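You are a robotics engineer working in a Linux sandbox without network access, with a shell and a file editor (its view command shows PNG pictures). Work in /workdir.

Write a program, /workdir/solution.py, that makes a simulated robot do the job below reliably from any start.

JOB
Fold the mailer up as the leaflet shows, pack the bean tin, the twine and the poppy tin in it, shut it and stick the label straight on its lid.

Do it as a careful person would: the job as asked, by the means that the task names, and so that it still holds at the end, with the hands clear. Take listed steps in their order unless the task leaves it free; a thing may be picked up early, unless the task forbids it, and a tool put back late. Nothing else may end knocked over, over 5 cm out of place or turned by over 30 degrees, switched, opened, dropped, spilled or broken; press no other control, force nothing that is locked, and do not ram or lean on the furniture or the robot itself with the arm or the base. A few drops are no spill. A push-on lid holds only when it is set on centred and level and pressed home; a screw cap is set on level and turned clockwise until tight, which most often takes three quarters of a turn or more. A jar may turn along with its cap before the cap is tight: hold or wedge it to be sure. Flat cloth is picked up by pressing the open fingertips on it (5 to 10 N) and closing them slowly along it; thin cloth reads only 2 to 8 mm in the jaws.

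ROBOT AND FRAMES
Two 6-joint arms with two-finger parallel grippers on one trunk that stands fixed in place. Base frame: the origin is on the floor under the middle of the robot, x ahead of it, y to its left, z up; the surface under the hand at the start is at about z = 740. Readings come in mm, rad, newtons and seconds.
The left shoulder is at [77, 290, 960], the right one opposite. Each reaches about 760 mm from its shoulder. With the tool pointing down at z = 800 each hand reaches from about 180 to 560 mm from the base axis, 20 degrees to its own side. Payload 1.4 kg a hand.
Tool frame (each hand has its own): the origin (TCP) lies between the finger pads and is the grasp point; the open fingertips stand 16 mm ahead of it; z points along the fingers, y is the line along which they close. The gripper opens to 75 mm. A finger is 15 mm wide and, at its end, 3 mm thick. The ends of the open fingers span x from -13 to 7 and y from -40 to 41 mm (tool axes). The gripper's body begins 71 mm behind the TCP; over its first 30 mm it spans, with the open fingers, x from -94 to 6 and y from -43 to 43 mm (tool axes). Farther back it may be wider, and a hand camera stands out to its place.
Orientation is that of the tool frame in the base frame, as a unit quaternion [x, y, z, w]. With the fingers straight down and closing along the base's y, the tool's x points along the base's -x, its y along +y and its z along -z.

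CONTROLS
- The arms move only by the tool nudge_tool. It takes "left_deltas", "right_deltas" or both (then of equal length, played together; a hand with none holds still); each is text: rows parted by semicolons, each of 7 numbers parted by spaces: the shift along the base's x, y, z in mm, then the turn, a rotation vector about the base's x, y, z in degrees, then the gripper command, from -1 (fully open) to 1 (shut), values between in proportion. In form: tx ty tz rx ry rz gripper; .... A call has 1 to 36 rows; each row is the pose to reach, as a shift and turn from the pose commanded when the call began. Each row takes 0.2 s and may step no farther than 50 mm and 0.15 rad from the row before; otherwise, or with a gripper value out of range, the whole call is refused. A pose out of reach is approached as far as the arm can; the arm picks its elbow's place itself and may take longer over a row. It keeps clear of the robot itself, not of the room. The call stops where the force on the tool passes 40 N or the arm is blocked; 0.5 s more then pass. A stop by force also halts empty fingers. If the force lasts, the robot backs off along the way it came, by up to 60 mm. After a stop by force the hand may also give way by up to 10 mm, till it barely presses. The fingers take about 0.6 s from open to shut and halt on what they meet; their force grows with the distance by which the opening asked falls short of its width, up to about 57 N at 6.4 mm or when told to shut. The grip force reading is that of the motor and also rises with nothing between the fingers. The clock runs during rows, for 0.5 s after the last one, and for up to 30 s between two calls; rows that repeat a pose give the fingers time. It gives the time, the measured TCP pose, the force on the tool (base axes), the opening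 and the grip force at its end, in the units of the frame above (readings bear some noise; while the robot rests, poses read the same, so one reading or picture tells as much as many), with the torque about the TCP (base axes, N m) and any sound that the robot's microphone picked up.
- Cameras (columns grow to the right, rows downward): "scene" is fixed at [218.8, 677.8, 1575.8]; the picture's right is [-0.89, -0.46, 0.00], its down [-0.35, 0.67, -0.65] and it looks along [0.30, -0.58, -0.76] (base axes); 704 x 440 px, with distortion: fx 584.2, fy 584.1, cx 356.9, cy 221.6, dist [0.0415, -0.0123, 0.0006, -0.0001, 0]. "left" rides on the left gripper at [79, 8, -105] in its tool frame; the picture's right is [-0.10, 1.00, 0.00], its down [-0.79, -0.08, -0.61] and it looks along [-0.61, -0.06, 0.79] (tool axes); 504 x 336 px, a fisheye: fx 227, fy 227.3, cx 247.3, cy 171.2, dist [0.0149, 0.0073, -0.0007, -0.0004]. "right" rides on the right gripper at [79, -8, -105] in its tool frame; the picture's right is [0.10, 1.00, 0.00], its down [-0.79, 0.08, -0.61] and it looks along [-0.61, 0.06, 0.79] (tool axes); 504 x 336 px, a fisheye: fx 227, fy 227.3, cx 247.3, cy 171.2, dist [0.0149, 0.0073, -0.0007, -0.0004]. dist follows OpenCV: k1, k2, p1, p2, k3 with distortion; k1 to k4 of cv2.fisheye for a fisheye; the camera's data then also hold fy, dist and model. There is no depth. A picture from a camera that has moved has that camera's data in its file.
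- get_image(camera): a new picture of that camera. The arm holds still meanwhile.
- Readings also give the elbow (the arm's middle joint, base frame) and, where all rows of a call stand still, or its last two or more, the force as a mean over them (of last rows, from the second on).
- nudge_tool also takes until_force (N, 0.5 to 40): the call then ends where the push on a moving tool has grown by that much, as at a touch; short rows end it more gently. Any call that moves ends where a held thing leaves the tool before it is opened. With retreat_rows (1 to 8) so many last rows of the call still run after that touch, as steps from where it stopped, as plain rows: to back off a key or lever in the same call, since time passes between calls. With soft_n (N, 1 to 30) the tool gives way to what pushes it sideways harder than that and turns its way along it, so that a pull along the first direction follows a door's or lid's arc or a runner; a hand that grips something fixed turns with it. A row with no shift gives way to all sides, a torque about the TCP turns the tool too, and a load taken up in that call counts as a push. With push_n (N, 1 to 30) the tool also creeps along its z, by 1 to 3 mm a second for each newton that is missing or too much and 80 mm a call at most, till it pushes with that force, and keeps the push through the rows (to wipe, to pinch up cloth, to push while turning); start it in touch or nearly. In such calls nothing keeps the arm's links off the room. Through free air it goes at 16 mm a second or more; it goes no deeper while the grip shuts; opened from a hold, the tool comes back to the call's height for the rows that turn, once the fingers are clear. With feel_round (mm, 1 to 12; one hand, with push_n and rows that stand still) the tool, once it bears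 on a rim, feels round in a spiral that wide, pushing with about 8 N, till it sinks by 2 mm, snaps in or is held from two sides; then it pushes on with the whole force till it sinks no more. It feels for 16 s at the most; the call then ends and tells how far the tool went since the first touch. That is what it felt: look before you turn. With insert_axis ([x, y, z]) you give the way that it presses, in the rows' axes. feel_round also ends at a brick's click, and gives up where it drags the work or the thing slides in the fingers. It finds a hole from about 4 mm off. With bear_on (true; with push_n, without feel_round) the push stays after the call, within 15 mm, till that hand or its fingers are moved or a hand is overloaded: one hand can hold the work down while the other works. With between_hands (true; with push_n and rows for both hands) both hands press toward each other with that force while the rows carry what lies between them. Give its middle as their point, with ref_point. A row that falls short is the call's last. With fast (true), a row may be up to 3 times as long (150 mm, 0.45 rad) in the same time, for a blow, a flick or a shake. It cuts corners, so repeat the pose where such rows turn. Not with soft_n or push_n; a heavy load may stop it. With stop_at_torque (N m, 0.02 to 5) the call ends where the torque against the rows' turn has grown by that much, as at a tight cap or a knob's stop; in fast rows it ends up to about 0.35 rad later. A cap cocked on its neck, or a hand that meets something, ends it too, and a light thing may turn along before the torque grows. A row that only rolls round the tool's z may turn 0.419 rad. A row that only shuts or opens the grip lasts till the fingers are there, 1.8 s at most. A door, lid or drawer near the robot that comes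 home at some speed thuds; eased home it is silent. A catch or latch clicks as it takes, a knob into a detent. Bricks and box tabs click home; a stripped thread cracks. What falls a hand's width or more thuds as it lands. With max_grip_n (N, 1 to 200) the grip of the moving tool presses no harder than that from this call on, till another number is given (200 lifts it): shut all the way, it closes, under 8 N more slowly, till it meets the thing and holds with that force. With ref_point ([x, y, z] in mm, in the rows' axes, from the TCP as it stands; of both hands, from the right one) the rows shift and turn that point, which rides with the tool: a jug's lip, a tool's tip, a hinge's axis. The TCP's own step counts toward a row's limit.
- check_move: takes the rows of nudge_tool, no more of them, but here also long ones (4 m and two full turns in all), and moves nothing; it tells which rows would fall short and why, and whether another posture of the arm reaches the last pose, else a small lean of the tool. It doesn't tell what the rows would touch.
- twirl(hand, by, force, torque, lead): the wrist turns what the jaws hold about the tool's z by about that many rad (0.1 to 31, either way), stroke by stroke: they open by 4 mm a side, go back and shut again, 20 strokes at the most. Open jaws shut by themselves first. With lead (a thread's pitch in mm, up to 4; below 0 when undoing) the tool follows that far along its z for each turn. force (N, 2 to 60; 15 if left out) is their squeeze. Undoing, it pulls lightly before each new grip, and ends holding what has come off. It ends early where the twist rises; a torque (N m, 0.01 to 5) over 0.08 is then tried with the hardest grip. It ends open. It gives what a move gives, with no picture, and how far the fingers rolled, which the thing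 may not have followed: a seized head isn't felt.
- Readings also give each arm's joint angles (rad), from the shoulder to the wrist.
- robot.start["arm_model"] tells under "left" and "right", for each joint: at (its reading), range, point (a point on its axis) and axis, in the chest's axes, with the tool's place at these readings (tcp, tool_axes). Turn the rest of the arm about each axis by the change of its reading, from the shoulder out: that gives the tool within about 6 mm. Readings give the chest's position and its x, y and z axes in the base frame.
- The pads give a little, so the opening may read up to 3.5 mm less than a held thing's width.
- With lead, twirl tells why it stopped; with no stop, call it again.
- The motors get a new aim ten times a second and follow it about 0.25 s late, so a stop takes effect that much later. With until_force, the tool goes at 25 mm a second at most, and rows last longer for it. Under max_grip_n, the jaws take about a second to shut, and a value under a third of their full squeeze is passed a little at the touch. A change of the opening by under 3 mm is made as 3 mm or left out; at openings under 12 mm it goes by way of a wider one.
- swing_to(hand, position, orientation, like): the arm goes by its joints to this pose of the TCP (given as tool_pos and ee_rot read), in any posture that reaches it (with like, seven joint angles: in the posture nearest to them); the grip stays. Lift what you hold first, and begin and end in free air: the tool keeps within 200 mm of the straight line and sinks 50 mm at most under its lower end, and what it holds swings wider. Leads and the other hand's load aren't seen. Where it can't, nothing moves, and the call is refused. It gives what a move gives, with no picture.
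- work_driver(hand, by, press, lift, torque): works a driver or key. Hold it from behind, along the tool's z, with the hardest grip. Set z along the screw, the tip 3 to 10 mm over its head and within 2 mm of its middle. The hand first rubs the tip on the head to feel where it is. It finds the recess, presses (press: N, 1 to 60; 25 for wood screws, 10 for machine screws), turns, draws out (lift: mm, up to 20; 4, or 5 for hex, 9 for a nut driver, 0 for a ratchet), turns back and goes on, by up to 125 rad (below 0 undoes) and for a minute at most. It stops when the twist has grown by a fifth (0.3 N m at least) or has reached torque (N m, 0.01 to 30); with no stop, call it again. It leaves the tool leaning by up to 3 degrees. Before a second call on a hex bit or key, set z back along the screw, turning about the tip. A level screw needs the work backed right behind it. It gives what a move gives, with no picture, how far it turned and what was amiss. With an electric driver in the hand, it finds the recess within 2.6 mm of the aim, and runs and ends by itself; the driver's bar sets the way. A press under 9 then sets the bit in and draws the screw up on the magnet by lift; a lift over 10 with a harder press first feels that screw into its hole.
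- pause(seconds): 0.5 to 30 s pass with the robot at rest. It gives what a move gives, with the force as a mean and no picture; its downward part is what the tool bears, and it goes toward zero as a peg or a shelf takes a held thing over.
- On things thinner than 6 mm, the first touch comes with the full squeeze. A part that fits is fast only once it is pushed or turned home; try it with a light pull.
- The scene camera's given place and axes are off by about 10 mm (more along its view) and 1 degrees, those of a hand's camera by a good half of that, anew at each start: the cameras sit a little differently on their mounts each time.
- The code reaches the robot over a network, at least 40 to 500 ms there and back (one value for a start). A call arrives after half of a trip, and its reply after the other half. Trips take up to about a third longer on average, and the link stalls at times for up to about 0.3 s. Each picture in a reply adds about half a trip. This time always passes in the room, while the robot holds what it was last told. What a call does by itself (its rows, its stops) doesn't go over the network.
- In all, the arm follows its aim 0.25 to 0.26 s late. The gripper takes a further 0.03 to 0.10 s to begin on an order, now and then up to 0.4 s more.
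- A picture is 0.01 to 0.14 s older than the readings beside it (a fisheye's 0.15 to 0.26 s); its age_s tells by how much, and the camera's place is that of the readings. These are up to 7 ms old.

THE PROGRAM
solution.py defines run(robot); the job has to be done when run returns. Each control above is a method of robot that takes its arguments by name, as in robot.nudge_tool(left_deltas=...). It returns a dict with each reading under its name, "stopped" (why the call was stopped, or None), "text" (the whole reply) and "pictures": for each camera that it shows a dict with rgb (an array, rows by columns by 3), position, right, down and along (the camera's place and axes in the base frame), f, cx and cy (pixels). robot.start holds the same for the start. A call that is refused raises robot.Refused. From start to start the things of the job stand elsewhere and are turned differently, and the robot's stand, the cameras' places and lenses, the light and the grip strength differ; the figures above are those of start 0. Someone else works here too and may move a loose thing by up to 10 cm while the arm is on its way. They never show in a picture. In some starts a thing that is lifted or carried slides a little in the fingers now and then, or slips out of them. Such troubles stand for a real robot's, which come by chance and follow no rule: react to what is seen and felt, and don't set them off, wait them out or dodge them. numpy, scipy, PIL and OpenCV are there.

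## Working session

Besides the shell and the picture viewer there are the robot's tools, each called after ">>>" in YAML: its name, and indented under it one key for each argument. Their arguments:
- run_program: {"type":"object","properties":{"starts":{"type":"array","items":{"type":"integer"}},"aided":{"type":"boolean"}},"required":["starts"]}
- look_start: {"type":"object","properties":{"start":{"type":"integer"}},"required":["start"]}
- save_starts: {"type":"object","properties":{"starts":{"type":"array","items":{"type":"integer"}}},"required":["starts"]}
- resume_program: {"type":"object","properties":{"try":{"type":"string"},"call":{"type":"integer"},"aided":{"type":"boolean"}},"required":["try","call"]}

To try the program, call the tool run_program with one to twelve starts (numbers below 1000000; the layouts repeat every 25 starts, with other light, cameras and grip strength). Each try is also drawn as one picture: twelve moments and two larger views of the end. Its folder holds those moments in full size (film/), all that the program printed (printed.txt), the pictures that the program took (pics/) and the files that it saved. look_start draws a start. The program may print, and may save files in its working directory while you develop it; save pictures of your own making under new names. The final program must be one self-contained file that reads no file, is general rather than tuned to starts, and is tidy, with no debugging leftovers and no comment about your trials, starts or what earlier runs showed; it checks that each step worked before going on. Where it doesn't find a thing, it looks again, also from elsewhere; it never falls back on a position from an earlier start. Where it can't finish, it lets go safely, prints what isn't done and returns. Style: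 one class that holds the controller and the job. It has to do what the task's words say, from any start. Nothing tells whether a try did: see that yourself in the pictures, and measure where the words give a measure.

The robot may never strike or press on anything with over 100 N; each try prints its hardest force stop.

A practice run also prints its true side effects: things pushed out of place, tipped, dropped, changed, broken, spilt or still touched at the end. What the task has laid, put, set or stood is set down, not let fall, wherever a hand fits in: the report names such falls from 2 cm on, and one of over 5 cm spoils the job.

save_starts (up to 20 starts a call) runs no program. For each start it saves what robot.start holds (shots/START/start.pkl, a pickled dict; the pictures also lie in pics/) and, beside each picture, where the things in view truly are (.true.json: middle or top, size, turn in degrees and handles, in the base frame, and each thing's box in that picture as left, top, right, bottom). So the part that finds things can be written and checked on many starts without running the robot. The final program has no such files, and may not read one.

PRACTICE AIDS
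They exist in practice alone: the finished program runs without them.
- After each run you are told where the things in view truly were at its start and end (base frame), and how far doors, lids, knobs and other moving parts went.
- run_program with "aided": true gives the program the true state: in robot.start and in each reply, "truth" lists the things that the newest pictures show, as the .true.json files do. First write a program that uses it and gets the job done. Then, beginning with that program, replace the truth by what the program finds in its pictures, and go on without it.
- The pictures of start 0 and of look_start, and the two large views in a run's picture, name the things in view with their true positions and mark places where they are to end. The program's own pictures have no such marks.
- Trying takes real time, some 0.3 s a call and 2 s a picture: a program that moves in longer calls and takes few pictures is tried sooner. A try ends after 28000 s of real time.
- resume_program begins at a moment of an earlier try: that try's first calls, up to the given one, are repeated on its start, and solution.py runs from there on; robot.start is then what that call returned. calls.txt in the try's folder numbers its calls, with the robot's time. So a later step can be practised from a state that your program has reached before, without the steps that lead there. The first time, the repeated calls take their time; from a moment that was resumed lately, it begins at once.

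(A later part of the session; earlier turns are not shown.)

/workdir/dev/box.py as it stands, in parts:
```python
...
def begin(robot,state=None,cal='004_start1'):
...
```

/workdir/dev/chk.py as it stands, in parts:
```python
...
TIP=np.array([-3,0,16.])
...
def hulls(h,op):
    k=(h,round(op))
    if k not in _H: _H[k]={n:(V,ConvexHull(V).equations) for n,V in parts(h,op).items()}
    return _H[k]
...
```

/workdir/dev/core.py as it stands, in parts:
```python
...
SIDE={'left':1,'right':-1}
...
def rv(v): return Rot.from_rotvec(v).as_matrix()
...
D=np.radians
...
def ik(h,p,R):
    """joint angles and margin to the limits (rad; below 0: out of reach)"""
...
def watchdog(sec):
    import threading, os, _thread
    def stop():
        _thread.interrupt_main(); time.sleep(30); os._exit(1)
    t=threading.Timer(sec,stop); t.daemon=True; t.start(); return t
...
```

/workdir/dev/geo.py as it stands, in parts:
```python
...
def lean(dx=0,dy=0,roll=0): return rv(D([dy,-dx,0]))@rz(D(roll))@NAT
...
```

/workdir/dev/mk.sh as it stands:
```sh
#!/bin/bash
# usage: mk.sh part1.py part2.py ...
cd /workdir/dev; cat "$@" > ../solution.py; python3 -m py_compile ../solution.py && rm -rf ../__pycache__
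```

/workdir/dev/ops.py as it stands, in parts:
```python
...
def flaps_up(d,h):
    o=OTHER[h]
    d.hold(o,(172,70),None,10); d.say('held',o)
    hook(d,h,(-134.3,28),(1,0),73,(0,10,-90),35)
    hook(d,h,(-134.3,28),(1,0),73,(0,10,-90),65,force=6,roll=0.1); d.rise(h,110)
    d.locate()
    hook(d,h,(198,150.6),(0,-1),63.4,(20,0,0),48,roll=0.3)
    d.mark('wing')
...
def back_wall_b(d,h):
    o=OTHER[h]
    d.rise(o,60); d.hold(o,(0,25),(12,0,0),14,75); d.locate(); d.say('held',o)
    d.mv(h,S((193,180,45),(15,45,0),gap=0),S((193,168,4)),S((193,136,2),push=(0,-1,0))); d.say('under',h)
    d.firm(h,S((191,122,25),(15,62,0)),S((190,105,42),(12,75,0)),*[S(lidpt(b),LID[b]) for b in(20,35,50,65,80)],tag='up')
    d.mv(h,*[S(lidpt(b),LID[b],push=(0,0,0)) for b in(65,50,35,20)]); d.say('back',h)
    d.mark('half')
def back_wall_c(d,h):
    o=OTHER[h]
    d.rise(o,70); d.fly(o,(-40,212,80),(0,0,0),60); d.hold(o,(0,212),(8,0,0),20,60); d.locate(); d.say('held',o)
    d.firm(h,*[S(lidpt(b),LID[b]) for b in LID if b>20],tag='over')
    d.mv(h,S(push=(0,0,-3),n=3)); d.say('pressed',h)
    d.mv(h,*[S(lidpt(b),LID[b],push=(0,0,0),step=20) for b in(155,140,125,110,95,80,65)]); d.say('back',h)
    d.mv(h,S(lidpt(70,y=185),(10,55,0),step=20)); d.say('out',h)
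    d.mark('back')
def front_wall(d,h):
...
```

```bash
cd /workdir/dev; cat box.py ops.py dry.py chk.py; cat e6.py; cat m.sh
```

```text
OTHER={'left':'right','right':'left'}
class Counter:
    def __init__(s,robot,n): s.robot=robot; s.n=n; s.Refused=robot.Refused; s.start=robot.start
    def __getattr__(s,k):
        f=getattr(s.robot,k)
        def g(**kw):
            s.n+=1; return f(**kw)
        return g
class Box(Ctl):
    def keep(s): pass
    def mark(s,name):
        s.calls=s.robot.n; dbg('MARK',name,'call',s.calls); pickle.dump(s.__getstate__(),open(f'state_{name}.pkl','wb'))
    def locate(s):
        T=s.truth; m=T['mailer']; s.c=np.array([m['centre'][0],m['centre'][1],741.5]); s.B=rz(D(m['yaw']+90)); dbg('   box',s.c,m['yaw']+90,'tilt',m['tilt'])
    def way(s,h,at=None,lean_=None,gap=None,push=None,off=0,**kw):
        k=SIDE[h]; w=dict(kw)
        if lean_ is not None: s.lean[h]=lean_
        a,i,r=s.lean[h]; w['R']=s.B@lean(a,-k*i,k*r)
        if at is not None: w['p']=s.c+s.B@(np.array(at,float)*[1,k,1])-w['R'][:,1]*k*off
        if gap is not None: w['g']=1-2*gap/75
        if push is not None: w['F']=s.B@(np.array(push,float)*[1,k,1])
        return w
    def mv(s,h,*steps,**kw):
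        return s.do(h,*[s.way(h,**st) for st in steps],**kw)
    def fly(s,h,at,lean_,gap=None,off=0):
        if h in getattr(s,'lost',()):
            s.lost.discard(h); s.swing(h,*pose(s.r,h)); dbg('resync',h)
        w=s.way(h,at,lean_,gap,off=off); return s.to(h,w['p'],w['R'],w.get('g'))
    def firm(s,h,*steps,limit=5,gain=0.7,tag=None):
        """each step in a call of its own; the lag left over is turned into extra push for the next"""
        for st in steps:
            p,R,P,A=fk(h,s.q[h],True); J=np.cross(A,(p+R@TIP-P)/1000); C=J.T@(J/KP[:,None])
            e=s.want[h][0]-s.now(h)[0]; e*=max(0,1-2/(np.linalg.norm(e)+1e-9))
            F=s.F[h]+gain*np.linalg.solve(C+np.eye(3)*1e-3,e/1000); F*=min(1,limit/(np.linalg.norm(F)+1e-9))
            w=s.way(h,**st); w.setdefault('F',F); s.F[h]=w['F']; ok=s.do(h,w)
            if tag: s.say('%s ff%s'%(tag,np.round(s.B.T@w['F']*[1,SIDE[h],1],1)),h)
    def where(s,h):
        p,R=s.now(h); return s.B.T@(p-s.c)*[1,SIDE[h],1]
    def rise(s,h,z):
        p,R=s.want[h]; s.do(h,dict(F=[0,0,0]),dict(p=[p[0],p[1],s.c[2]+z],step=25))
    def say(s,tag,h=None):
        m={t['name']:t for t in s.r.get('truth',[])}
        a={k.replace('mailer ','').replace('left ','L').replace('right ','R').replace(' ',''):round(t['now']) for k,t in m.items() if 'now' in t and abs(t['now'])>1.5}
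        b=m.get('mailer'); f=''
        if h: f='%s at %s err %s F %s op %.0f'%(h[0],np.round(s.where(h)),np.round(s.B.T@(s.now(h)[0]-s.want[h][0])*[1,SIDE[h],1]),np.round(s.r[h+'_force']),s.r[h+'_opening'])
        dbg(s.robot.n,'%.0fs'%s.r['time'],tag,f,' '.join('%s=%d'%kv for kv in a.items()),b and (*map(int,b['centre']),int(b['yaw']+90),b['tilt']))
    def upright(s,h,at,ahead=12,roll=0):
        k=SIDE[h]; p=s.c+s.B@[at[0],k*at[1],0]; u=s.B.T@unit([p[0]-60,p[1]-300*k,0])
        for t in range(0,40,2):
            v=(ahead+t*u[0],-k*t*u[1],roll); R=s.B@lean(v[0],-k*v[1],k*roll)
            if ik(h,p-R@TIP-[0,0,35],R)[1]>0.1: break
        return v
    def hold(s,h,at,lean_=None,force=11,gap=0,z=60):
        lean_=lean_ or s.upright(h,at)
        s.fly(h,(*at,z),lean_,gap); s.mv(h,S((*at,12),step=20),S((*at,3),step=4),S(push=(0,0,-force),n=3))
def S(at=None,lean_=None,**kw): return dict(at=at,lean_=lean_,**kw)
def on(name,ang,x,y,n=0):
    R,t=frames(ang)[name]; return R@[x,y,n]+t
def begin(robot,state=None,cal='004_start1'):
    if state is None:
        d=Box(Counter(robot,0),{h:pickle.load(open(f'/workdir/dev/cal_{cal}_{h}.pkl','rb')) for h in HANDS}); d.lean={h:(0,0,0) for h in HANDS}; d.locate()
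    else:
        import glob
        run,name=state.split('/'); d=Box.__new__(Box); d.__dict__.update(pickle.load(open(glob.glob(f'/workdir/runs/{run}_*/state_{name}.pkl')[0],'rb')))
        d.robot=Counter(robot,d.calls); d.log=[]; d.r=robot.start
    return d
def hook(d,h,edge,u,length,lean_,top,force=8,gap=55,roll=0.5,lift=0):
    """edge: point on the edge, u: direction to the hinge (own-side frame)"""
    edge=np.r_[edge,0.]; u=np.r_[u,0.]; dn=np.array([0,0,-1.]); off=gap/2*(1 if lean_[2]==0 else -1)
    tilt=lambda a:np.add(lean_,(7-roll*a)*np.array([u[0],-u[1],0]))
    arc=lambda a:edge+u*length*(1-np.cos(D(a)))-dn*length*np.sin(D(a))
    d.fly(h,edge-u*14-dn*(45+lift),tilt(0),gap,off=off)
    d.mv(h,S(edge-u*10-dn*10,off=off,step=15),S(edge-u*9,off=off,step=4),S(push=dn*3,n=2),S(edge,off=off,push=u*force+dn*3,n=4),S(n=2)); d.say('pushed',h)
    d.mv(h,*[S(arc(a),tilt(a),off=off,push=u*force,step=5) for a in np.linspace(0,top,int(top/8)+2)]); d.say('hooked',h)
    d.mv(h,S(push=(0,0,0),n=2),S(arc(top)-u*35-dn*8,tilt(0),off=off)); d.say('off',h)
def flaps_up(d,h):
    o=OTHER[h]
    d.hold(o,(172,70),None,10); d.say('held',o)
    hook(d,h,(-134.3,28),(1,0),73,(0,10,-90),35)
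    hook(d,h,(-134.3,28),(1,0),73,(0,10,-90),65,force=6,roll=0.1); d.rise(h,110)
    d.locate()
    hook(d,h,(198,150.6),(0,-1),63.4,(20,0,0),48,roll=0.3)
    d.mark('wing')
def lidpt(b,r=135,y=88): return on('back',dict(back=b),61.3+r,y,-8)
def lidpush(b,f=1.3): return f*np.array([-np.sin(D(b)),0,np.cos(D(b))])
LID={20:(10,76,0),35:(10,76,0),50:(8,76,0),65:(5,75,0),80:(3,75,0),95:(0,75,0),110:(0,75,0),125:(0,75,0),140:(0,72,0),155:(0,65,0),165:(0,55,0),172:(0,45,0)}
def back_wall_b(d,h):
    o=OTHER[h]
    d.rise(o,60); d.hold(o,(0,25),(12,0,0),14,75); d.locate(); d.say('held',o)
    d.mv(h,S((193,180,45),(15,45,0),gap=0),S((193,168,4)),S((193,136,2),push=(0,-1,0))); d.say('under',h)
    d.firm(h,S((191,122,25),(15,62,0)),S((190,105,42),(12,75,0)),*[S(lidpt(b),LID[b]) for b in(20,35,50,65,80)],tag='up')
    d.mv(h,*[S(lidpt(b),LID[b],push=(0,0,0)) for b in(65,50,35,20)]); d.say('back',h)
    d.mark('half')
def back_wall_c(d,h):
    o=OTHER[h]
    d.rise(o,70); d.fly(o,(-40,212,80),(0,0,0),60); d.hold(o,(0,212),(8,0,0),20,60); d.locate(); d.say('held',o)
    d.firm(h,*[S(lidpt(b),LID[b]) for b in LID if b>20],tag='over')
    d.mv(h,S(push=(0,0,-3),n=3)); d.say('pressed',h)
    d.mv(h,*[S(lidpt(b),LID[b],push=(0,0,0),step=20) for b in(155,140,125,110,95,80,65)]); d.say('back',h)
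    d.mv(h,S(lidpt(70,y=185),(10,55,0),step=20)); d.say('out',h)
    d.mark('back')
def front_wall(d,h):
    d.locate(); pt=lambda b,r=56:on('front',dict(front=b),-61.3-r,-25,-6)
    d.fly(h,(-60,200,150),(0,20,-45),0); d.fly(h,(-140,-25,90),(15,20,-90),0)
    d.mv(h,S((-138,-25,15))); d.say('front',h)
    d.firm(h,S((-123,-25,22)),*[S(pt(b),(a,20,-90)) for b,a in((55,20),(75,20),(95,20),(115,20),(135,20),(155,20),(172,20))],tag='front')
    d.mv(h,S(push=(0,0,-5),n=3)); d.say('pressed',h)
    d.mv(h,*[S(pt(b),push=(0,0,0),step=15) for b in(155,135,115,95,75)],S((-90,-25,110),step=20)); d.say('out',h)
    d.mark('front')
# offline dry run of the op code: IK margins, robot body, hand-hand gaps
import sys
from chk import *
exec(open('ctl.py').read()); exec(open('box.py').read()); exec(open('ops.py').read())
def dbg(*a): pass
def cloud(h,op):
    k=('c',h,round(op))
    if k not in _H:
        P=[]
        for n,(V,E) in hulls(h,op).items():
            P+=[a+(b-a)*t for i,a in enumerate(V) for b in V[:i] for t in(0,.25,.5,.75,1)]
        _H[k]=np.array(P)
    return _H[k]
class Dry(Box):
    def __init__(s,x,y,th=0):
        s.x={h:np.zeros(42) for h in HANDS}; s.lead={h:np.zeros(6) for h in HANDS}; s.F={h:np.zeros(3) for h in HANDS}; s.g={h:-1 for h in HANDS}
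        s.q={h:ik(h,np.array([300,250.*SIDE[h],1000]),NAT)[0] for h in HANDS}; s.qc=dict(s.q); s.want={h:s.now(h) for h in HANDS}
        s.c=np.array([x,y,741.5]); s.B=rz(D(th)); s.lean={h:(0,0,0) for h in HANDS}; s.bad={}; s.r={'left_opening':0,'right_opening':0}; s.truth={}
    def now(s,h): return s.model(h,s.q[h],s.lead[h])
    def locate(s): pass
    def pic(s,*a,**k): pass
    def mark(s,n): s.say('mark '+n)
    def say(s,tag,h=None):
        if s.bad: print('  ',tag,' '.join('%s:%.2f'%kv if kv[0][:2]=='ik' else '%s:%.0f'%kv for kv in s.bad.items()))
        s.bad={}
    def flag(s,k,v,lim):
        if v<lim: s.bad[k]=min(v,s.bad.get(k,1e9))
    def play(s,plan,**kw):
        n=max(len(v) for v in plan.values())
        for k in range(n):
            for h,W in plan.items():
                q,g,F=W[min(k,len(W)-1)]; s.q[h]=q; s.g[h]=g; s.F[h]=F
                p,R,P,A=fk(h,q,True); s.qc[h]=q+np.cross(A,(p+R@TIP-P)/1000)@F/KP
                for qq in(q,s.qc[h]):
                    p2,R2=fk(h,qq); s.flag('ik'+h[0],min(ik(h,p2,R2)[1],(qq-QLO).min(),(QHI-qq).min()),.06)
                    C=cloud(h,(1-g)*37.5)@R2.T+p2; s.flag('body'+h[0],np.maximum(C[:,0]-168,C[:,2]-862).min(),5)
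                s.flag('-offs'+h[0],-np.linalg.norm(p2-p),-60)
            if k%2 and k<n-1: continue
            (pl,Rl,Pl,_),(pr,Rr,Pr,_)=[fk(h,s.q[h],True) for h in HANDS]
            if np.linalg.norm(pl-pr)<350:
                Q=(cloud('left',(1-s.g['left'])*37.5)@Rl.T+pl-pr)@Rr
                s.flag('hands',min((Q@E[:,:3].T+E[:,3]).max(1).min() for V,E in hulls('right',(1-s.g['right'])*37.5).values()),40)
                L=lambda P:np.concatenate([np.linspace(P[i],P[i+1],6) for i in(2,3)])
                s.flag('arms',np.linalg.norm(L(Pl)[:,None]-L(Pr),axis=2).min()-90,30)
        return True
for x,y in eval(sys.argv[2]) if len(sys.argv)>2 else((372,-52),(372,20),(372,110)):
    print('box',x,y); d=Dry(x,y); exec(sys.argv[1])
from core import *
exec(open('/workdir/dev/geo.py').read())
from scipy.spatial import ConvexHull
TIP=np.array([-3,0,16.])
def fill(poly,step=4):
    P=np.array(poly,float); lo,hi=P.min(0),P.max(0); G=np.stack(np.meshgrid(np.arange(lo[0],hi[0],step),np.arange(lo[1],hi[1],step)),-1).reshape(-1,2)
    c=P.astype(np.float32); G=[g for g in G if cv2.pointPolygonTest(c,(float(g[0]),float(g[1])),False)>=0]
    E=[a+(b-a)*k for a,b in zip(P,np.roll(P,-1,0)) for k in np.linspace(0,1,int(np.linalg.norm(b-a)/2)+2)]
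    A=np.array(G+E); return np.c_[A,0*A[:,0]]
PTS={n:fill(v[3]) for n,v in PANELS.items()}
def box(x,y,z): return [(a,b,c) for a in x for b in y for c in z]
def parts(h,op):
    o=op/2; out={}
    for s,n in((1,'f+'),(-1,'f-')): out[n]=box((-10,4),(s*o,s*(o+3)),(16,))+box((-94,7),(s*o,s*(o+22)),(-62,-72))
    out['body']=box((-94,6),(-43,43),(-71,-101)); out['motor']=box((-76,-12),(-32,32),(-101,-200))
    c=CAMP[h]; out['cam']=box((c[0]-8,c[0]+22),(c[1]-13,c[1]+13),(c[2]-22,c[2]+6)); out['boom']=box((-12,80),(c[1]-5,c[1]+5),(-122,-110))
    return {k:np.array(v,float) for k,v in out.items()}
_H={}
def hulls(h,op):
    k=(h,round(op))
    if k not in _H: _H[k]={n:(V,ConvexHull(V).equations) for n,V in parts(h,op).items()}
    return _H[k]
def clear(h,tip,R,op,ang,lim=8,skip=()):
    F=frames(ang); p=np.array(tip,float)-R@TIP; out={}
    for n,(V,E) in hulls(h,op).items():
        z=(V@R.T+p)[:,2].min()+1.5
        if z<lim: out[n+'/table']=z
        for m,(Rp,t) in F.items():
            if m in skip: continue
            Q=(PTS[m]@Rp.T+t-p)@R; d=(Q@E[:,:3].T+E[:,3]).max(1).min()-1.5
            if d<lim: out[n+'/'+m]=d
    return out
def show(tag,h,tip,R,op,ang,cs=((370,-50),(370,20),(370,110)),**k):
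    c=clear(h,tip,R,op,ang,**k); ms=[ik(h,np.array([x,y,741.5])+tip-R@TIP,R) for x,y in cs]
    print(tag,np.round(tip),'ik',' '.join('%.2f'%m for q,m in ms),'|',' '.join('%s:%.0f'%kv for kv in c.items()))
def on(name,ang,x,y,n=0):
    R,t=frames(ang)[name]; return R@[x,y,n]+t
def run(robot):
    watchdog(600)
    d=begin(robot)
    back_wall_a(d,'right'); back_wall_b(d,'right'); back_wall_c(d,'right')
#!/bin/bash
cd /workdir/dev; ./mk.sh core.py ctl.py geo.py box.py ops.py $1
```

```bash
cd /workdir/dev; sed -i 's/^def dbg(\*a): pass/def dbg(*a): pass\n_H={}/' dry.py; time OMP_NUM_THREADS=1 python3 dry.py "flaps_up(d,'right');back_wall_b(d,'right');back_wall_c(d,'right');front_wall(d,'right')"; ls /workdir /workdir/pics /workdir/runs /workdir/shots/1 /workdir/shots/1/pics
```

```text
box 372 -52
   held ikl:0.05
   pushed hands:26
   held ikl:0.05
   front bodyr:-5
   front ff[ 0. -0.  0.] bodyr:2
box 372 20
   pushed hands:32
   hooked ikr:0.05
   off ikr:0.05
   front bodyr:-5
   front ff[ 0. -0.  0.] bodyr:2
box 372 110
   pushed hands:31
   hooked -offsr:-62 ikr:-0.00
   off ikr:0.00
   front bodyr:-5
   front ff[ 0. -0.  0.] bodyr:2
/workdir:
dev
pics
runs
shots
solution.py
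start0

/workdir/pics:
a.png
b.png
c.png

/workdir/runs:
002_start0
003_start0
004_start1
004_start8
005_start1
006_start1
007_start1
008_start1
009_start1
010_start1
011_start1
012_start1
013_start1
014_start1
015_start1
016_start1

/workdir/shots/1:
pics
start.pkl

/workdir/shots/1/pics:
000_left.json
000_left.png
000_left.true.json
000_right.json
000_right.png
000_right.true.json
000_scene.json
000_scene.png
000_scene.true.json
real	0m1.711s
user	0m1.570s
sys	0m0.048s
```

View /workdir/start0/pics/000_scene.png

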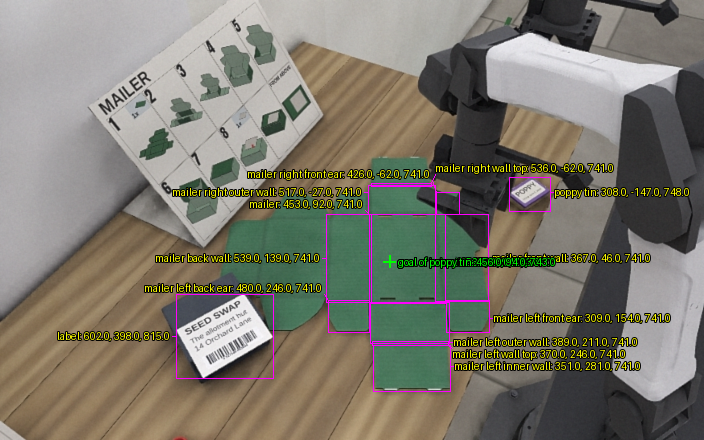

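```bash
cd /workdir/dev; cat > e6.py <<'E'
def run(robot):
    watchdog(900)
    d=begin(robot)
    flaps_up(d,'right'); back_wall_b(d,'right'); back_wall_c(d,'right'); front_wall(d,'right')
E
./m.sh e6.py
```

```text
(no output)
```

>>> run_program:
  starts: [1]
  aided: true

```text
start 1: the program ran to its end; ended at 130 s after 61 calls; force stops 0; side effects: seed box left inner is still touched; picture: runs/017_start1/film.png
truly, at the start (base frame, mm): mailer middle [372.0, -52.0, 741.0], turned -90.0 degrees; bean tin middle [578.0, -306.0, 748.0], turned -135.0 degrees; mailer inside top [376.0, -52.0, 743.0], turned -90.0 degrees; twine middle [727.0, -370.0, 749.0], turned 165.0 degrees; poppy tin middle [491.0, -406.0, 748.0], turned 135.0 degrees; label middle [456.0, 309.0, 815.0], turned -59.0 degrees; mailer left front ear middle [276.0, 71.0, 741.0], turned to -0.0 degrees (shut 90.0, open 0.0); mailer front wall middle [275.0, -52.0, 741.0], turned to 0.0 degrees (shut 90.0, open 0.0); mailer left outer wall middle [373.0, 83.0, 741.0], turned to 0.0 degrees (shut 90.0, open 0.0); mailer left wall top middle [373.0, 123.0, 741.0], turned to 0.0 degrees (shut 90.0, open 0.0); mailer left inner wall middle [373.0, 162.0, 741.0], turned to 0.0 degrees (shut 90.0, open 0.0); mailer left back ear middle [469.0, 70.0, 741.0], turned to 0.0 degrees (shut 90.0, open 0.0); mailer right front ear middle [275.0, -175.0, 741.0], turned to -0.0 degrees (shut 90.0, open 0.0); mailer back wall middle [470.0, -53.0, 741.0], turned to -0.0 degrees (shut 90.0, open 0.0); mailer right outer wall middle [372.0, -187.0, 741.0], turned to 0.0 degrees (shut 90.0, open 0.0); mailer right wall top middle [372.0, -227.0, 741.0], turned to 0.0 degrees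 (shut 90.0, open 0.0)
truly, at the end (base frame, mm): mailer middle [387.0, -61.0, 742.0], turned -83.0 degrees; bean tin middle [578.0, -306.0, 748.0], turned -135.0 degrees; mailer inside top [391.0, -60.0, 743.0], turned -83.0 degrees; twine middle [727.0, -370.0, 749.0], turned 165.0 degrees; poppy tin middle [491.0, -406.0, 748.0], turned 135.0 degrees; label middle [456.0, 309.0, 815.0], turned -59.0 degrees; mailer left inner wall middle [360.0, 151.0, 741.0], turned to 0.3 degrees (shut 90.0, open 0.0); mailer left wall top middle [365.0, 113.0, 741.0], turned to -0.3 degrees (shut 90.0, open 0.0); mailer left outer wall middle [370.0, 73.0, 742.0], turned to -0.0 degrees (shut 90.0, open 0.0); mailer left front ear middle [276.0, 49.0, 742.0], turned to 0.1 degrees (shut 90.0, open 0.0); mailer front wall middle [290.0, -73.0, 741.0], turned to 0.0 degrees (shut 90.0, open 0.0); mailer left back ear middle [468.0, 73.0, 742.0], turned to 0.1 degrees (shut 90.0, open 0.0); mailer right front ear middle [306.0, -195.0, 742.0], turned to 0.1 degrees (shut 90.0, open 0.0); mailer right outer wall middle [404.0, -195.0, 742.0], turned to 0.0 degrees (shut 90.0, open 0.0); label feeder middle [488.0, 328.0, 777.0], turned -59.0 degrees; mailer left lid wing middle [566.0, 77.0, 741.0], turned to 0.0 degrees (shut 90.0, open 0.0)
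truly, parts that move: mailer left front ear turns from 90 (shut) to 0 (open) degrees: -0 at the start, -0 to 0.1 on the way, 0.1 at the end; mailer front wall turns from 90 (shut) to 0 (open) degrees: 0 at the start, -0.8 to 5.9 on the way, 0 at the end; mailer left outer wall turns from 90 (shut) to 0 (open) degrees: 0 at the start, -0.1 to 0 on the way, -0 at the end; mailer left wall top turns from 90 (shut) to 0 (open) degrees: 0 at the start, -0.3 to 0.1 on the way, -0.3 at the end; mailer left inner wall turns from 90 (shut) to 0 (open) degrees: 0 at the start, 0 to 0.3 on the way, 0.3 at the end; mailer left back ear turns from 90 (shut) to 0 (open) degrees: 0 at the start, 0 to 0.1 on the way, 0.1 at the end; mailer right front ear turns from 90 (shut) to 0 (open) degrees: -0 at the start, -0 to 0.1 on the way, 0.1 at the end; mailer back wall turns from 90 (shut) to 0 (open) degrees: -0 at the start, -0.5 to 6.4 on the way, -0 at the end
```

```bash
cd /workdir; cat $(ls -d runs/* | tail -1)/dbg.txt | cut -c1-220
```

```text
   box [372.  -52.  741.5] 0.0 tilt 0
2 5s held l at [169.  75.   0.] err [-3.  5. -3.] F [-8.  6. 14.] op 0  (372, -52, 742, 0, 0)
4 13s pushed r at [-101.   31.    0.] err [ 6.  3. -3.] F [-9. -5.  4.] op 56  (374, -54, 742, 0, 0)
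5 16s hooked r at [-89.  38.  34.] err [ 5. 10. -3.] F [-15.  -5.   2.] op 56 frontwall=6 lid=3 backwall=6 (381, -57, 755, 2, 9)
6 18s off r at [-134.   28.   55.] err [-5.  0.  2.] F [4. 4. 0.] op 55  (380, -57, 742, 2, 0)
8 23s pushed r at [-95.  25.   3.] err [12. -4. -0.] F [-8. -4.  4.] op 55  (380, -58, 742, 2, 0)
9 28s hooked r at [-26.  15.  77.] err [ 39. -13.  11.] F [-6. -3.  2.] op 55  (387, -66, 742, 6, 0)
10 30s off r at [-104.   27.   79.] err [-4. -2.  1.] F [ 5.  4. -0.] op 55  (387, -66, 742, 6, 0)
   box [387.  -66.  741.5] 6.0 tilt 0
   >> 12 ['right hand out of reach, approached as far as the arm can: row 7 (row 7: the arm would meet the other arm; short by 20.0 mm and 0.087 rad)']
   >> 13 ['right hand out of reach, approached as far as the arm can: row 1 (row 1: the arm would meet the other arm; short by 22.0 mm and 0.087 rad)']
13 35s pushed r at [52. 19. 99.] err [ 0. -0.  0.] F [-9. -6. -1.] op 55  (387, -66, 742, 6, 0)
   >> 14 ['right hand out of reach, approached as far as the arm can: row 1 (row 1: the arm would meet the other arm; short by 13.0 mm and 0.052 rad)']
14 36s hooked r at [52. 19. 99.] err [ 0. -0.  0.] F [-8. -6. -1.] op 55  (387, -66, 742, 6, 0)
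   >> 15 ['right hand out of reach, approached as far as the arm can: row 1 (row 1: the arm would meet the other arm; short by 10.0 mm and 0.122 rad)']
15 38s off r at [52. 19. 99.] err [ 0. -0.  0.] F [-8. -5.  0.] op 55  (387, -66, 742, 6, 0)
MARK wing call 15
   >> 16 ['left hand out of reach, approached as far as the arm can: row 4 (row 4: the arm would meet the other arm; short by 30.0 mm and 0.035 rad)']
resync left
   >> 18 ['left hand out of reach, approached as far as the arm can: row 1 (row 1: the arm would meet the other arm; short by 33.0 mm and 0.035 rad)']
   >> 19 ['left hand out of reach, approached as far as the arm can: row 1 (row 1: the arm would meet the other arm; short by 21.0 mm and 0.035 rad)']
   box [387.  -61.  741.5] 7.0 tilt 0
19 44s held l at [161.  58.   6.] err [0. 0. 0.] F [14. -7. -2.] op 75  (387, -61, 742, 7, 0)
unreachable right [ 600.5 -216.1  786.5] -0.16036265235115593
unreachable right [ 600.5 -216.1  786.5] -0.44691951453832757
unreachable right [ 599.  -204.2  745.5] -0.3970871164076004
unreachable right [ 599.  -204.2  745.5] -0.35277364840655195
unreachable right [ 599.  -204.2  745.5] -0.3139379916932501
unreachable right [ 599.  -204.2  745.5] -0.2806892098586468
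unreachable right [ 599.  -204.2  745.5] -0.25305041414347784
unreachable right [ 595.1 -172.5  743.5] -0.15449891545488184
unreachable right [ 595.1 -172.5  743.5] -0.06079602223945585
   >> 20 ["right hand out of reach, approached as far as the arm can: row 26 (row 26: the arm can't take that pose from this posture; short by 9.0 mm and 0.0 rad)"]
20 50s under r at [189. 169.  20.] err [ 0. -0.  0.] F [-6. -0.  4.] op 0  (387, -61, 742, 7, 0)
unreachable right [ 591.4 -158.8  766.5] -0.014387427170627234
unreachable right [ 591.4 -158.8  766.5] -0.08008607145984342
unreachable right [ 591.4 -158.8  766.5] -0.14259257532189282
unreachable right [ 591.4 -158.8  766.5] -0.19985729837684402
unreachable right [ 591.4 -158.8  766.5] -0.24914625547893365
21 52s up ff[ 0. -0.  0.] r at [181. 114.  16.] err [-10.  -8.  -9.] F [-3. -2.  3.] op 0  (387, -61, 742, 7, 0)
unreachable right [ 588.4 -142.1  783.5] -0.5064363295211842
unreachable right [ 588.4 -142.1  783.5] -0.7791414308875756
unreachable right [ 588.4 -142.1  783.5] -1.0816789570357457
   >> 22 ["right hand out of reach, approached as far as the arm can: row 2 (row 2: the arm can't take that pose from this posture; short by 9.0 mm and 0.087 rad)"]
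22 53s up ff[0.9 0.8 0.7] r at [175. 107.  22.] err [ 0. -0.  0.] F [ 0.  0. -0.] op 0  (387, -61, 742, 7, 0)
unreachable right [ 587.2 -125.1  780.2] -0.3044093330135684
unreachable right [ 587.2 -125.1  780.2] -0.6072679628608717
unreachable right [ 587.2 -125.1  780.2] -0.9102269225499038
unreachable right [ 587.2 -125.1  780.2] -1.2153271523279738
23 55s up ff[ 0. -0.  0.] r at [155.  78.  31.] err [-36. -10.  -8.] F [ 6. -1. -1.] op 0  (387, -61, 742, 7, 0)
unreachable right [ 572.9 -126.8  812.4] -1.050063019938873
unreachable right [ 572.9 -126.8  812.4] -0.8886715411853732
unreachable right [ 572.9 -126.8  812.4] -0.7311715887811056
unreachable right [ 572.9 -126.8  812.4] -0.5797099558600871
24 57s up ff[ 5.  -0.1 -0.2] r at [172.  90.  79.] err [-4.  2.  8.] F [11.  0. -4.] op 0  (387, -61, 742, 7, 0)
unreachable right [ 550.8 -129.6  839.8] -0.48575504200077146
unreachable right [ 550.8 -129.6  839.8] -0.39461610898847427
unreachable right [ 550.8 -129.6  839.8] -0.30591310647014663
unreachable right [ 550.8 -129.6  839.8] -0.21941199334654699
25 59s up ff[ 4.9 -0.6 -0.7] r at [156.  89. 102.] err [2. 1. 4.] F [-2.  0. -2.] op 0  (387, -61, 742, 7, 0)
unreachable right [ 522.4 -133.   860.5] -0.11770287282247181
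unreachable right [ 522.4 -133.   860.5] -0.012041950806924433
26 61s up ff[ 4.7 -0.6 -0.9] r at [131.  87. 113.] err [ 5. -1. -6.] F [14. -3. -4.] op 0  (387, -61, 742, 7, 0)
27 62s up ff[ 3.6 -0.2 -0.3] r at [ 99.  86. 128.] err [ 6. -2. -4.] F [14. -4. -4.] op 0  (387, -61, 742, 7, 0)
unreachable right [ 550.8 -129.6  839.8] -0.011166218734268795
unreachable right [ 550.8 -129.6  839.8] -0.11730542844986416
unreachable right [ 550.8 -129.6  839.8] -0.21962088768031093
unreachable right [ 572.9 -126.8  812.4] -0.3066031751291712
unreachable right [ 572.9 -126.8  812.4] -0.3957773232919328
unreachable right [ 572.9 -126.8  812.4] -0.4874073108406833
unreachable right [ 572.9 -126.8  812.4] -0.5817768807306618
unreachable right [ 587.2 -125.1  780.2] -0.7331125016532997
unreachable right [ 587.2 -125.1  780.2] -0.8891933995528427
unreachable right [ 587.2 -125.1  780.2] -1.0499166404082358
unreachable right [ 587.2 -125.1  780.2] -1.215182144916879
28 67s back r at [159.  78.  40.] err [-31. -10.   1.] F [-10.   1.   3.] op 0  (387, -61, 742, 7, 0)
MARK half call 28
resync left
   box [387.  -61.  741.5] 7.0 tilt 0
33 76s held l at [ -5. 215.  -2.] err [-5.  3. -5.] F [ 0. -0. 22.] op 60  (387, -61, 742, 7, 0)
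unreachable right [ 572.9 -126.8  812.4] -1.049920150430104
unreachable right [ 572.9 -126.8  812.4] -0.888649505658459
unreachable right [ 572.9 -126.8  812.4] -0.7311587942027541
unreachable right [ 572.9 -126.8  812.4] -0.5797109765639994
34 78s over ff[ 4.9 -0.  -0.9] r at [169.  90.  72.] err [-7.  2.  1.] F [ 6.  1. -5.] op 0  (387, -61, 742, 7, 0)
unreachable right [ 550.8 -129.6  839.8] -0.48575504200077146
unreachable right [ 550.8 -129.6  839.8] -0.3946164890676823
unreachable right [ 550.8 -129.6  839.8] -0.30591334561891587
unreachable right [ 550.8 -129.6  839.8] -0.21941228261554102
35 80s over ff[ 4.9 -0.5 -0.9] r at [156.  89. 104.] err [1. 1. 6.] F [-3.  1. -2.] op 0  (387, -61, 742, 7, 0)
unreachable right [ 522.4 -133.   860.5] -0.11770313945700878
unreachable right [ 522.4 -133.   860.5] -0.012041950806924433
36 82s over ff[ 4.8 -0.7 -1.2] r at [132.  88. 110.] err [ 6.  0. -9.] F [12. -3. -4.] op 0  (387, -61, 742, 7, 0)
37 84s over ff[ 3.4 -0.3 -0.3] r at [ 97.  87. 129.] err [ 4. -1. -2.] F [13. -4. -3.] op 0  (387, -61, 742, 7, 0)
38 86s over ff[ 2.7 -0.  -0.1] r at [ 60.  87. 135.] err [ 3. -1. -0.] F [11. -4. -4.] op 0  (387, -61, 742, 7, 0)
39 88s over ff[ 2.5  0.1 -0. ] r at [ 26.  87. 131.] err [ 4. -1.  1.] F [10. -3. -4.] op 0  (387, -61, 742, 7, 0)
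40 89s over ff[2.2 0.2 0. ] r at [ -9.  85. 116.] err [ 1. -3.  1.] F [ 8. -3. -4.] op 0  (387, -61, 742, 7, 0)
41 91s over ff[2.2 0.5 0. ] r at [-35.  85.  96.] err [ 2. -3.  3.] F [ 6. -3. -4.] op 0  (387, -61, 742, 7, 0)
42 93s over ff[ 2.   0.9 -0.1] r at [-54.  85.  66.] err [ 4. -3.  2.] F [ 6. -5. -4.] op 0  (387, -61, 742, 7, 0)
43 94s over ff[ 1.7  1.3 -0.2] r at [-65.  85.  44.] err [ 2. -3.  2.] F [ 6. -4. -4.] op 0  (387, -61, 742, 7, 0)
44 96s over ff[ 1.6  1.6 -0.2] r at [-64.  86.  28.] err [ 7. -2.  2.] F [ 7. -2. -4.] op 0  (387, -61, 742, 7, 0)
45 97s pressed r at [-71.  88.  22.] err [ 1.  0. -5.] F [ 4. -0. -2.] op 0  (387, -61, 742, 7, 0)
46 102s back r at [124.  83. 118.] err [-2. -5. -0.] F [-9.  2.  2.] op 0  (387, -61, 742, 7, 0)
47 104s out r at [110. 185. 126.] err [-5. -0.  2.] F [14. -4. -0.] op 0  (387, -61, 742, 7, 0)
MARK back call 47
   box [387.  -61.  741.5] 7.0 tilt 0
resync right
51 113s front r at [-142.  -19.   10.] err [-4.  6. -5.] F [-2.  1.  5.] op 0  (387, -61, 742, 7, 0)
52 114s front ff[-0.1 -0.1  0.9] r at [-119.  -30.   22.] err [ 4. -5. -0.] F [-3. -2. -1.] op 0  (387, -61, 742, 7, 0)
53 116s front ff[-0.5  0.3  1.6] r at [-94. -28.  51.] err [ 4. -3.  8.] F [-1.  0. -5.] op 0  (387, -61, 742, 7, 0)
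54 118s front ff[-0.1  0.  -0.1] r at [-80. -29.  60.] err [ 1. -4.  7.] F [-5. -4.  2.] op 0  (387, -61, 742, 7, 0)
55 119s front ff[ 0.4 -0.1 -1.5] r at [-64. -22.  51.] err [-1.  3. -5.] F [-5. -5.  2.] op 0  (387, -61, 742, 7, 0)
56 121s front ff[ 0.2 -0.1 -0.8] r at [-44. -24.  49.] err [-1.  1. -4.] F [-5. -3.  2.] op 0  (387, -61, 742, 7, 0)
57 122s front ff[-0.1 -0.1 -0.2] r at [-25. -24.  41.] err [ 1.  1. -2.] F [-6. -3.  3.] op 0  (387, -61, 742, 7, 0)
58 124s front ff[-0.2 -0.   0. ] r at [-14. -24.  26.] err [-1.  1. -3.] F [-5. -3.  2.] op 0  (387, -61, 742, 7, 0)
59 125s front ff[-0.3  0.   0.4] r at [ -8. -24.  12.] err [-1.  1. -2.] F [-6. -2.  3.] op 0  (387, -61, 742, 7, 0)
60 127s pressed r at [-10. -23.   4.] err [-4.  2. -9.] F [-2. -1.  5.] op 0  (387, -61, 742, 7, 0)
61 130s out r at [-86. -30. 119.] err [ 4. -5.  9.] F [ 1. -1. -4.] op 0  (387, -61, 742, 7, 0)
MARK front call 61
```

```bash
cd /workdir/dev; cat e3.py e4.py | cut -c1-260; echo; cat e7.py e8.py | cut -c1-260
```

```text
def run(robot):
    d=Dev(robot)
    m=d.truth['mailer']; c=np.array(m['centre']); Rm=rz(D(m['yaw']+90))
    park={h:ik(h,np.array([200,560*SIDE[h],1000.]),aim(h,[200,560*SIDE[h],1000.]))[0] for h in HANDS}
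    for h in HANDS:
        d.swing(h,*fk(h,park[h]))
    d.pic('scene','clear')
    rng=np.random.default_rng(1)
    for h in HANDS:
        s=SIDE[h]
        d.goq(h,ik(h,np.array([330,200*s,950.]),aim(h,[330,200*s,950.]))[0])
        k=0
        while k<26:
            p=c+Rm@[rng.uniform(-60,140),rng.uniform(-110,110),rng.uniform(70,190)]
            R=aim(h,p,rng.uniform(-8,40),rng.uniform(-105,105),rng.uniform(-35,35))
            q,mg=ik(h,p,R)
            cam=p+R@CAMP[h]; al=(R@camR(h))[:,2]
            if mg<0.08 or al[2]>-0.6 or cam[2]<860 or cam[0]<220: continue
            look=Rm.T@(cam+al*(743-cam[2])/al[2]-c)
            if abs(look[1])>130 or not -60<look[0]<220: continue
            q0=ik(h,*d.cmd[h])[0]
            if min(min(fk(h,q0+(q-q0)*a)[0][2],(lambda p,R:(p+R@CAMP[h])[2]-30)(*fk(h,q0+(q-q0)*a))) for a in np.linspace(0,1,12))<795: continue
            d.goq(h,q); d.pic(h); k+=1
            if k%5==0:
                q2=q+rng.uniform(-0.07,0.07,6); d.goq(h,q2); d.pic(h)
        q=ik(h,np.array([380,120*s,880.]),aim(h,[380,120*s,880.],10))[0]
        d.goq(h,q)
        for g in (1,0,-1):
            d.goq(h,q,g=g,hold=4); d.pic(h,'g')
        for a in [1,2,3,4,5,6,5,4,3,2,1,0,-1,-2,-3,-2,-1,0,1,2,3]:
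            d.goq(h,q+a*0.012*np.array([1,1,-1,1,1,1]),hold=0)
        d.goq(h,ik(h,np.array([330,200*s,950.]),aim(h,[330,200*s,950.]))[0])
        d.goq(h,park[h])
    d.save()
    print('.\n'*1500)
def run(robot):
    watchdog(500)
    d=Ctl(robot,{h:pickle.load(open(f'/workdir/dev/cal_004_start1_{h}.pkl','rb')) for h in HANDS})
    try: job(d)
    finally: d.save()
def job(d):
    c=np.array([372.4,-52.3,743]); M=lambda x,y,z:c+[x,y,z]
    Z=np.zeros(3)
    d.to('right',[300,-400,1000],aim('right',[300,-400,1000]),g=1)
    for p in ([620,0,960],[600,-130,960]):
        d.to('left',p,frame([0.75,-0.25,-0.62],x=[-0.3,0.7,-0.3])); d.pic('left','leaflet')
    d.to('left',[380,260,900],aim('left',[380,260,900],20),g=1)
    Rr=frame([0.25,0.35,-1],x=[-1,-0.5,0])
    d.to('right',M(100,-20,100),Rr); d.rep('right')
    d.do('right',dict(p=M(100,-20,10)),step=20); d.rep('right')
    d.do('right',dict(p=M(100,-20,0)),step=3); d.rep('right')
    for f in (3,6,10,15,8):
        d.do('right',dict(F=[0,0,-f],n=3)); d.rep('right',f)
    d.to('left',M(100,120,60),frame([0,-0.5,-1],x=[0,1,0]),g=-1); d.pic('left','look')
    d.to('left',M(95,165,60),frame([0.1,-0.55,-1],x=[-1,0,0]),g=1); d.pic('scene'); d.angles()
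    d.do('left',dict(p=M(95,165,5)),dict(p=M(95,163,-3),step=3),dict(F=[0,0,-2],n=2)); d.rep('left'); d.pic('left')
    d.mark('ear')
    d.do('left',dict(p=M(95,152,-3),step=2),dict(F=[0,-2,-1],n=2)); d.rep('left'); d.angles(); d.pic('left')
    def arc(a,r=56): return M(95,95.2+r*np.cos(D(a)),-1.5+r*np.sin(D(a)))
    d.do('left',*[dict(p=arc(a),F=[0,-2*np.cos(D(a)),0]) for a in (4,8,12,16,20)]); d.rep('left'); d.angles(); d.pic('left')
    d.do('left',*[dict(p=arc(a,46),F=Z) for a in (22,30,38,45)]); d.rep('left'); d.angles(); d.pic('left'); d.pic('scene')
    a0=45
    for a1 in (70,90,120,150):
        d.do('left',*[dict(p=arc(a,46)) for a in np.linspace(a0,a1,6)]); d.rep('left'); d.angles()
        d.do('left',*[dict(p=arc(a,46)) for a in np.linspace(a1,10,10)]); d.rep('left'); d.angles(); a0=10
    d.pic('scene'); d.r=d.robot.pause(seconds=20); d.angles()

def trial(d,h,x,edge,length,ahead,force,down,heights,tilt=7):
    dbg('--- trial',h,x,edge,ahead,force,down,tilt)
    d.fly(h,(x,edge+8,50),(ahead,tilt,0),75,off=37.5)
    d.mv(h,S((x,edge+10,10),off=37.5,step=15),S((x,edge+9,0),off=37.5,step=4),S(push=(0,0,-down),n=2)); d.say('landed',h)
    arc=lambda z:(x,edge-length+np.sqrt(length**2-z*z),z)
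    d.mv(h,S(arc(0),off=37.5,push=(0,-force,-down),n=4),S(n=2)); d.say('pushed',h)
    for z in heights:
        d.mv(h,S(arc(z),off=37.5,push=(0,-force,0),step=4)); d.say(z,h)
    p=np.array(arc(z)); d.mv(h,S(push=(0,0,0),n=2),S(p+[0,35,10],off=37.5)); d.say('off',h); d.rise(h,70)
def run(robot):
    watchdog(600)
    d=begin(robot)
    d.hold('left',(175,75),None,10)
    trial(d,'right',198,150.6,63.4,20,8,3,(0,3,6,10,15,22,30))
    d.rise('left',50); d.hold('left',(10,-10),(12,0,0),12,75); d.locate()
    trial(d,'right',0,249,150,0,6,3,(0,4,8,15,25,40,60))
    trial(d,'right',85,153.3,58,0,6,3,(0,3,6,10,15,22,30))
    d.rise('left',80); d.fly('left',(0,200,100),(0,0,0)); d.hold('right',(10,-10),(12,0,0),12,75); d.locate()
    trial(d,'left',0,249,150,12,4,2,(0,4,8,15,25,40,60))
    trial(d,'left',85,153.3,58,15,6,3,(0,3,6,10,15,22,30),tilt=15)
def run(robot):
    watchdog(300)
    d=begin(robot); h='right'
    d.to('left',[350,400,1000],NAT)
    for y in(-100,0,100):
      for v in((0,0,0),(20,0,0),(40,0,0),(25,20,90),(7,0,90)):
        R=lean(*v); d.to(h,[330,y,830],R); p0,R0=d.cmd[h]
        rows=';'.join(' '.join('%.2f'%v for v in [*(np.array([x,y,760])-R@TIP-p0),*np.degrees(logr(R@R0.T)),1]) for x in range(300,60,-10))
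        t=robot.check_move(right_deltas=rows)['text']; dbg(y,v,t[:230].replace('\n',' '))
```

View /workdir/runs/017_start1/film.png

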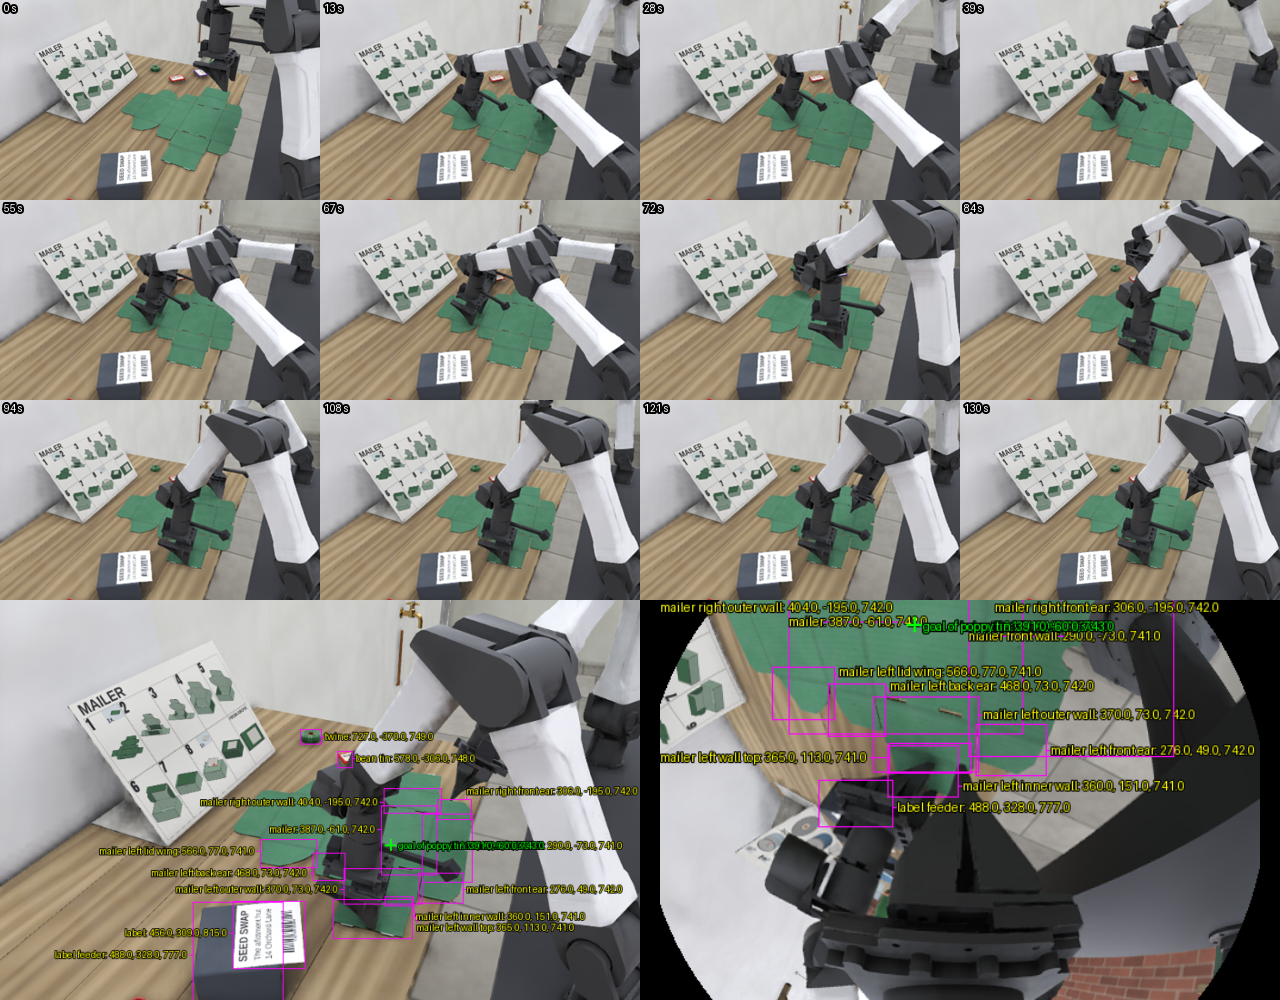

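```bash
cd /workdir/dev
cat > t11.py <<'E'
from chk import *
def pose_(h,c,H,u,R0,th,gap=72):
    k=SIDE[h]; M=np.diag([1,k,1.]); u=np.array(u,float); a=np.cross([0,0,1],u); Q=rv(a*D(th)); R=M@Q@R0@np.diag([1,k,1.])
    return c+M@(np.array(H)-Q@u*gap/2)-R@TIP,R
def scan(name,H,u,leans,ths):
    print(name)
    for v in leans:
        out=[]
        for y0 in(-50,20,110):
            for h in('right','left'):
                c=np.array([375,y0,743.]); R0=lean(v[0],-v[1],v[2]); top=None
                for th in ths:
                    p,R=pose_(h,c,H,u,R0,th); C=np.concatenate([V for V,E in hulls(h,75).values()])@R.T+p
                    if ik(h,p,R)[1]<0.08 or np.maximum(C[:,0]-168,C[:,2]-862).min()<5: break
                    top=th
                out.append('%s%s:%s'%(h[0],y0,top))
        print('  ',v,' '.join(out))
T=[-3]+list(range(0,75,5))
for Y in(30,-30,-70): scan('front Y=%d'%Y,(-61,Y,0),(1,0,0),[(0,i,r) for r in(-90,90) for i in(0,15,30)],T)
scan('strip',(0,176,0),(0,-1,0),[(a,0,0) for a in(0,10,20,30)],T)
scan('back',(61,122,0),(-1,0,0),[(0,i,r) for r in(-90,90) for i in(-15,0,15)],T)
E
OMP_NUM_THREADS=1 python3 t11.py
```

```text
front Y=30
   (0, 0, -90) r-50:40 l-50:30 r20:35 l20:35 r110:20 l110:40
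   (0, 15, -90) r-50:45 l-50:40 r20:45 l20:45 r110:35 l110:45
   (0, 30, -90) r-50:55 l-50:55 r20:55 l20:55 r110:50 l110:50
   (0, 0, 90) r-50:None l-50:None r20:None l20:None r110:None l110:None
   (0, 15, 90) r-50:None l-50:None r20:None l20:None r110:None l110:50
   (0, 30, 90) r-50:None l-50:None r20:None l20:None r110:None l110:55
front Y=-30
   (0, 0, -90) r-50:35 l-50:20 r20:25 l20:30 r110:-3 l110:40
   (0, 15, -90) r-50:45 l-50:35 r20:40 l20:40 r110:20 l110:45
   (0, 30, -90) r-50:55 l-50:50 r20:50 l20:55 r110:40 l110:55
   (0, 0, 90) r-50:None l-50:None r20:None l20:None r110:None l110:None
   (0, 15, 90) r-50:None l-50:None r20:None l20:None r110:None l110:None
   (0, 30, 90) r-50:None l-50:None r20:None l20:None r110:None l110:None
front Y=-70
   (0, 0, -90) r-50:30 l-50:5 r20:15 l20:25 r110:None l110:35
   (0, 15, -90) r-50:40 l-50:25 r20:35 l20:40 r110:10 l110:45
   (0, 30, -90) r-50:55 l-50:45 r20:50 l20:50 r110:35 l110:55
   (0, 0, 90) r-50:None l-50:None r20:None l20:None r110:None l110:None
   (0, 15, 90) r-50:None l-50:None r20:None l20:None r110:None l110:None
   (0, 30, 90) r-50:None l-50:None r20:None l20:None r110:None l110:None
strip
   (0, 0, 0) r-50:60 l-50:45 r20:50 l20:55 r110:35 l110:65
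   (10, 0, 0) r-50:65 l-50:50 r20:55 l20:60 r110:40 l110:70
   (20, 0, 0) r-50:70 l-50:60 r20:65 l20:70 r110:50 l110:70
   (30, 0, 0) r-50:70 l-50:65 r20:70 l20:70 r110:55 l110:70
back
   (0, -15, -90) r-50:70 l-50:None r20:70 l20:70 r110:None l110:70
   (0, 0, -90) r-50:65 l-50:70 r20:70 l20:70 r110:None l110:65
   (0, 15, -90) r-50:60 l-50:70 r20:65 l20:65 r110:70 l110:60
   (0, -15, 90) r-50:65 l-50:None r20:None l20:0 r110:None l110:60
   (0, 0, 90) r-50:60 l-50:None r20:65 l20:65 r110:None l110:60
   (0, 15, 90) r-50:60 l-50:65 r20:60 l20:60 r110:None l110:60
```

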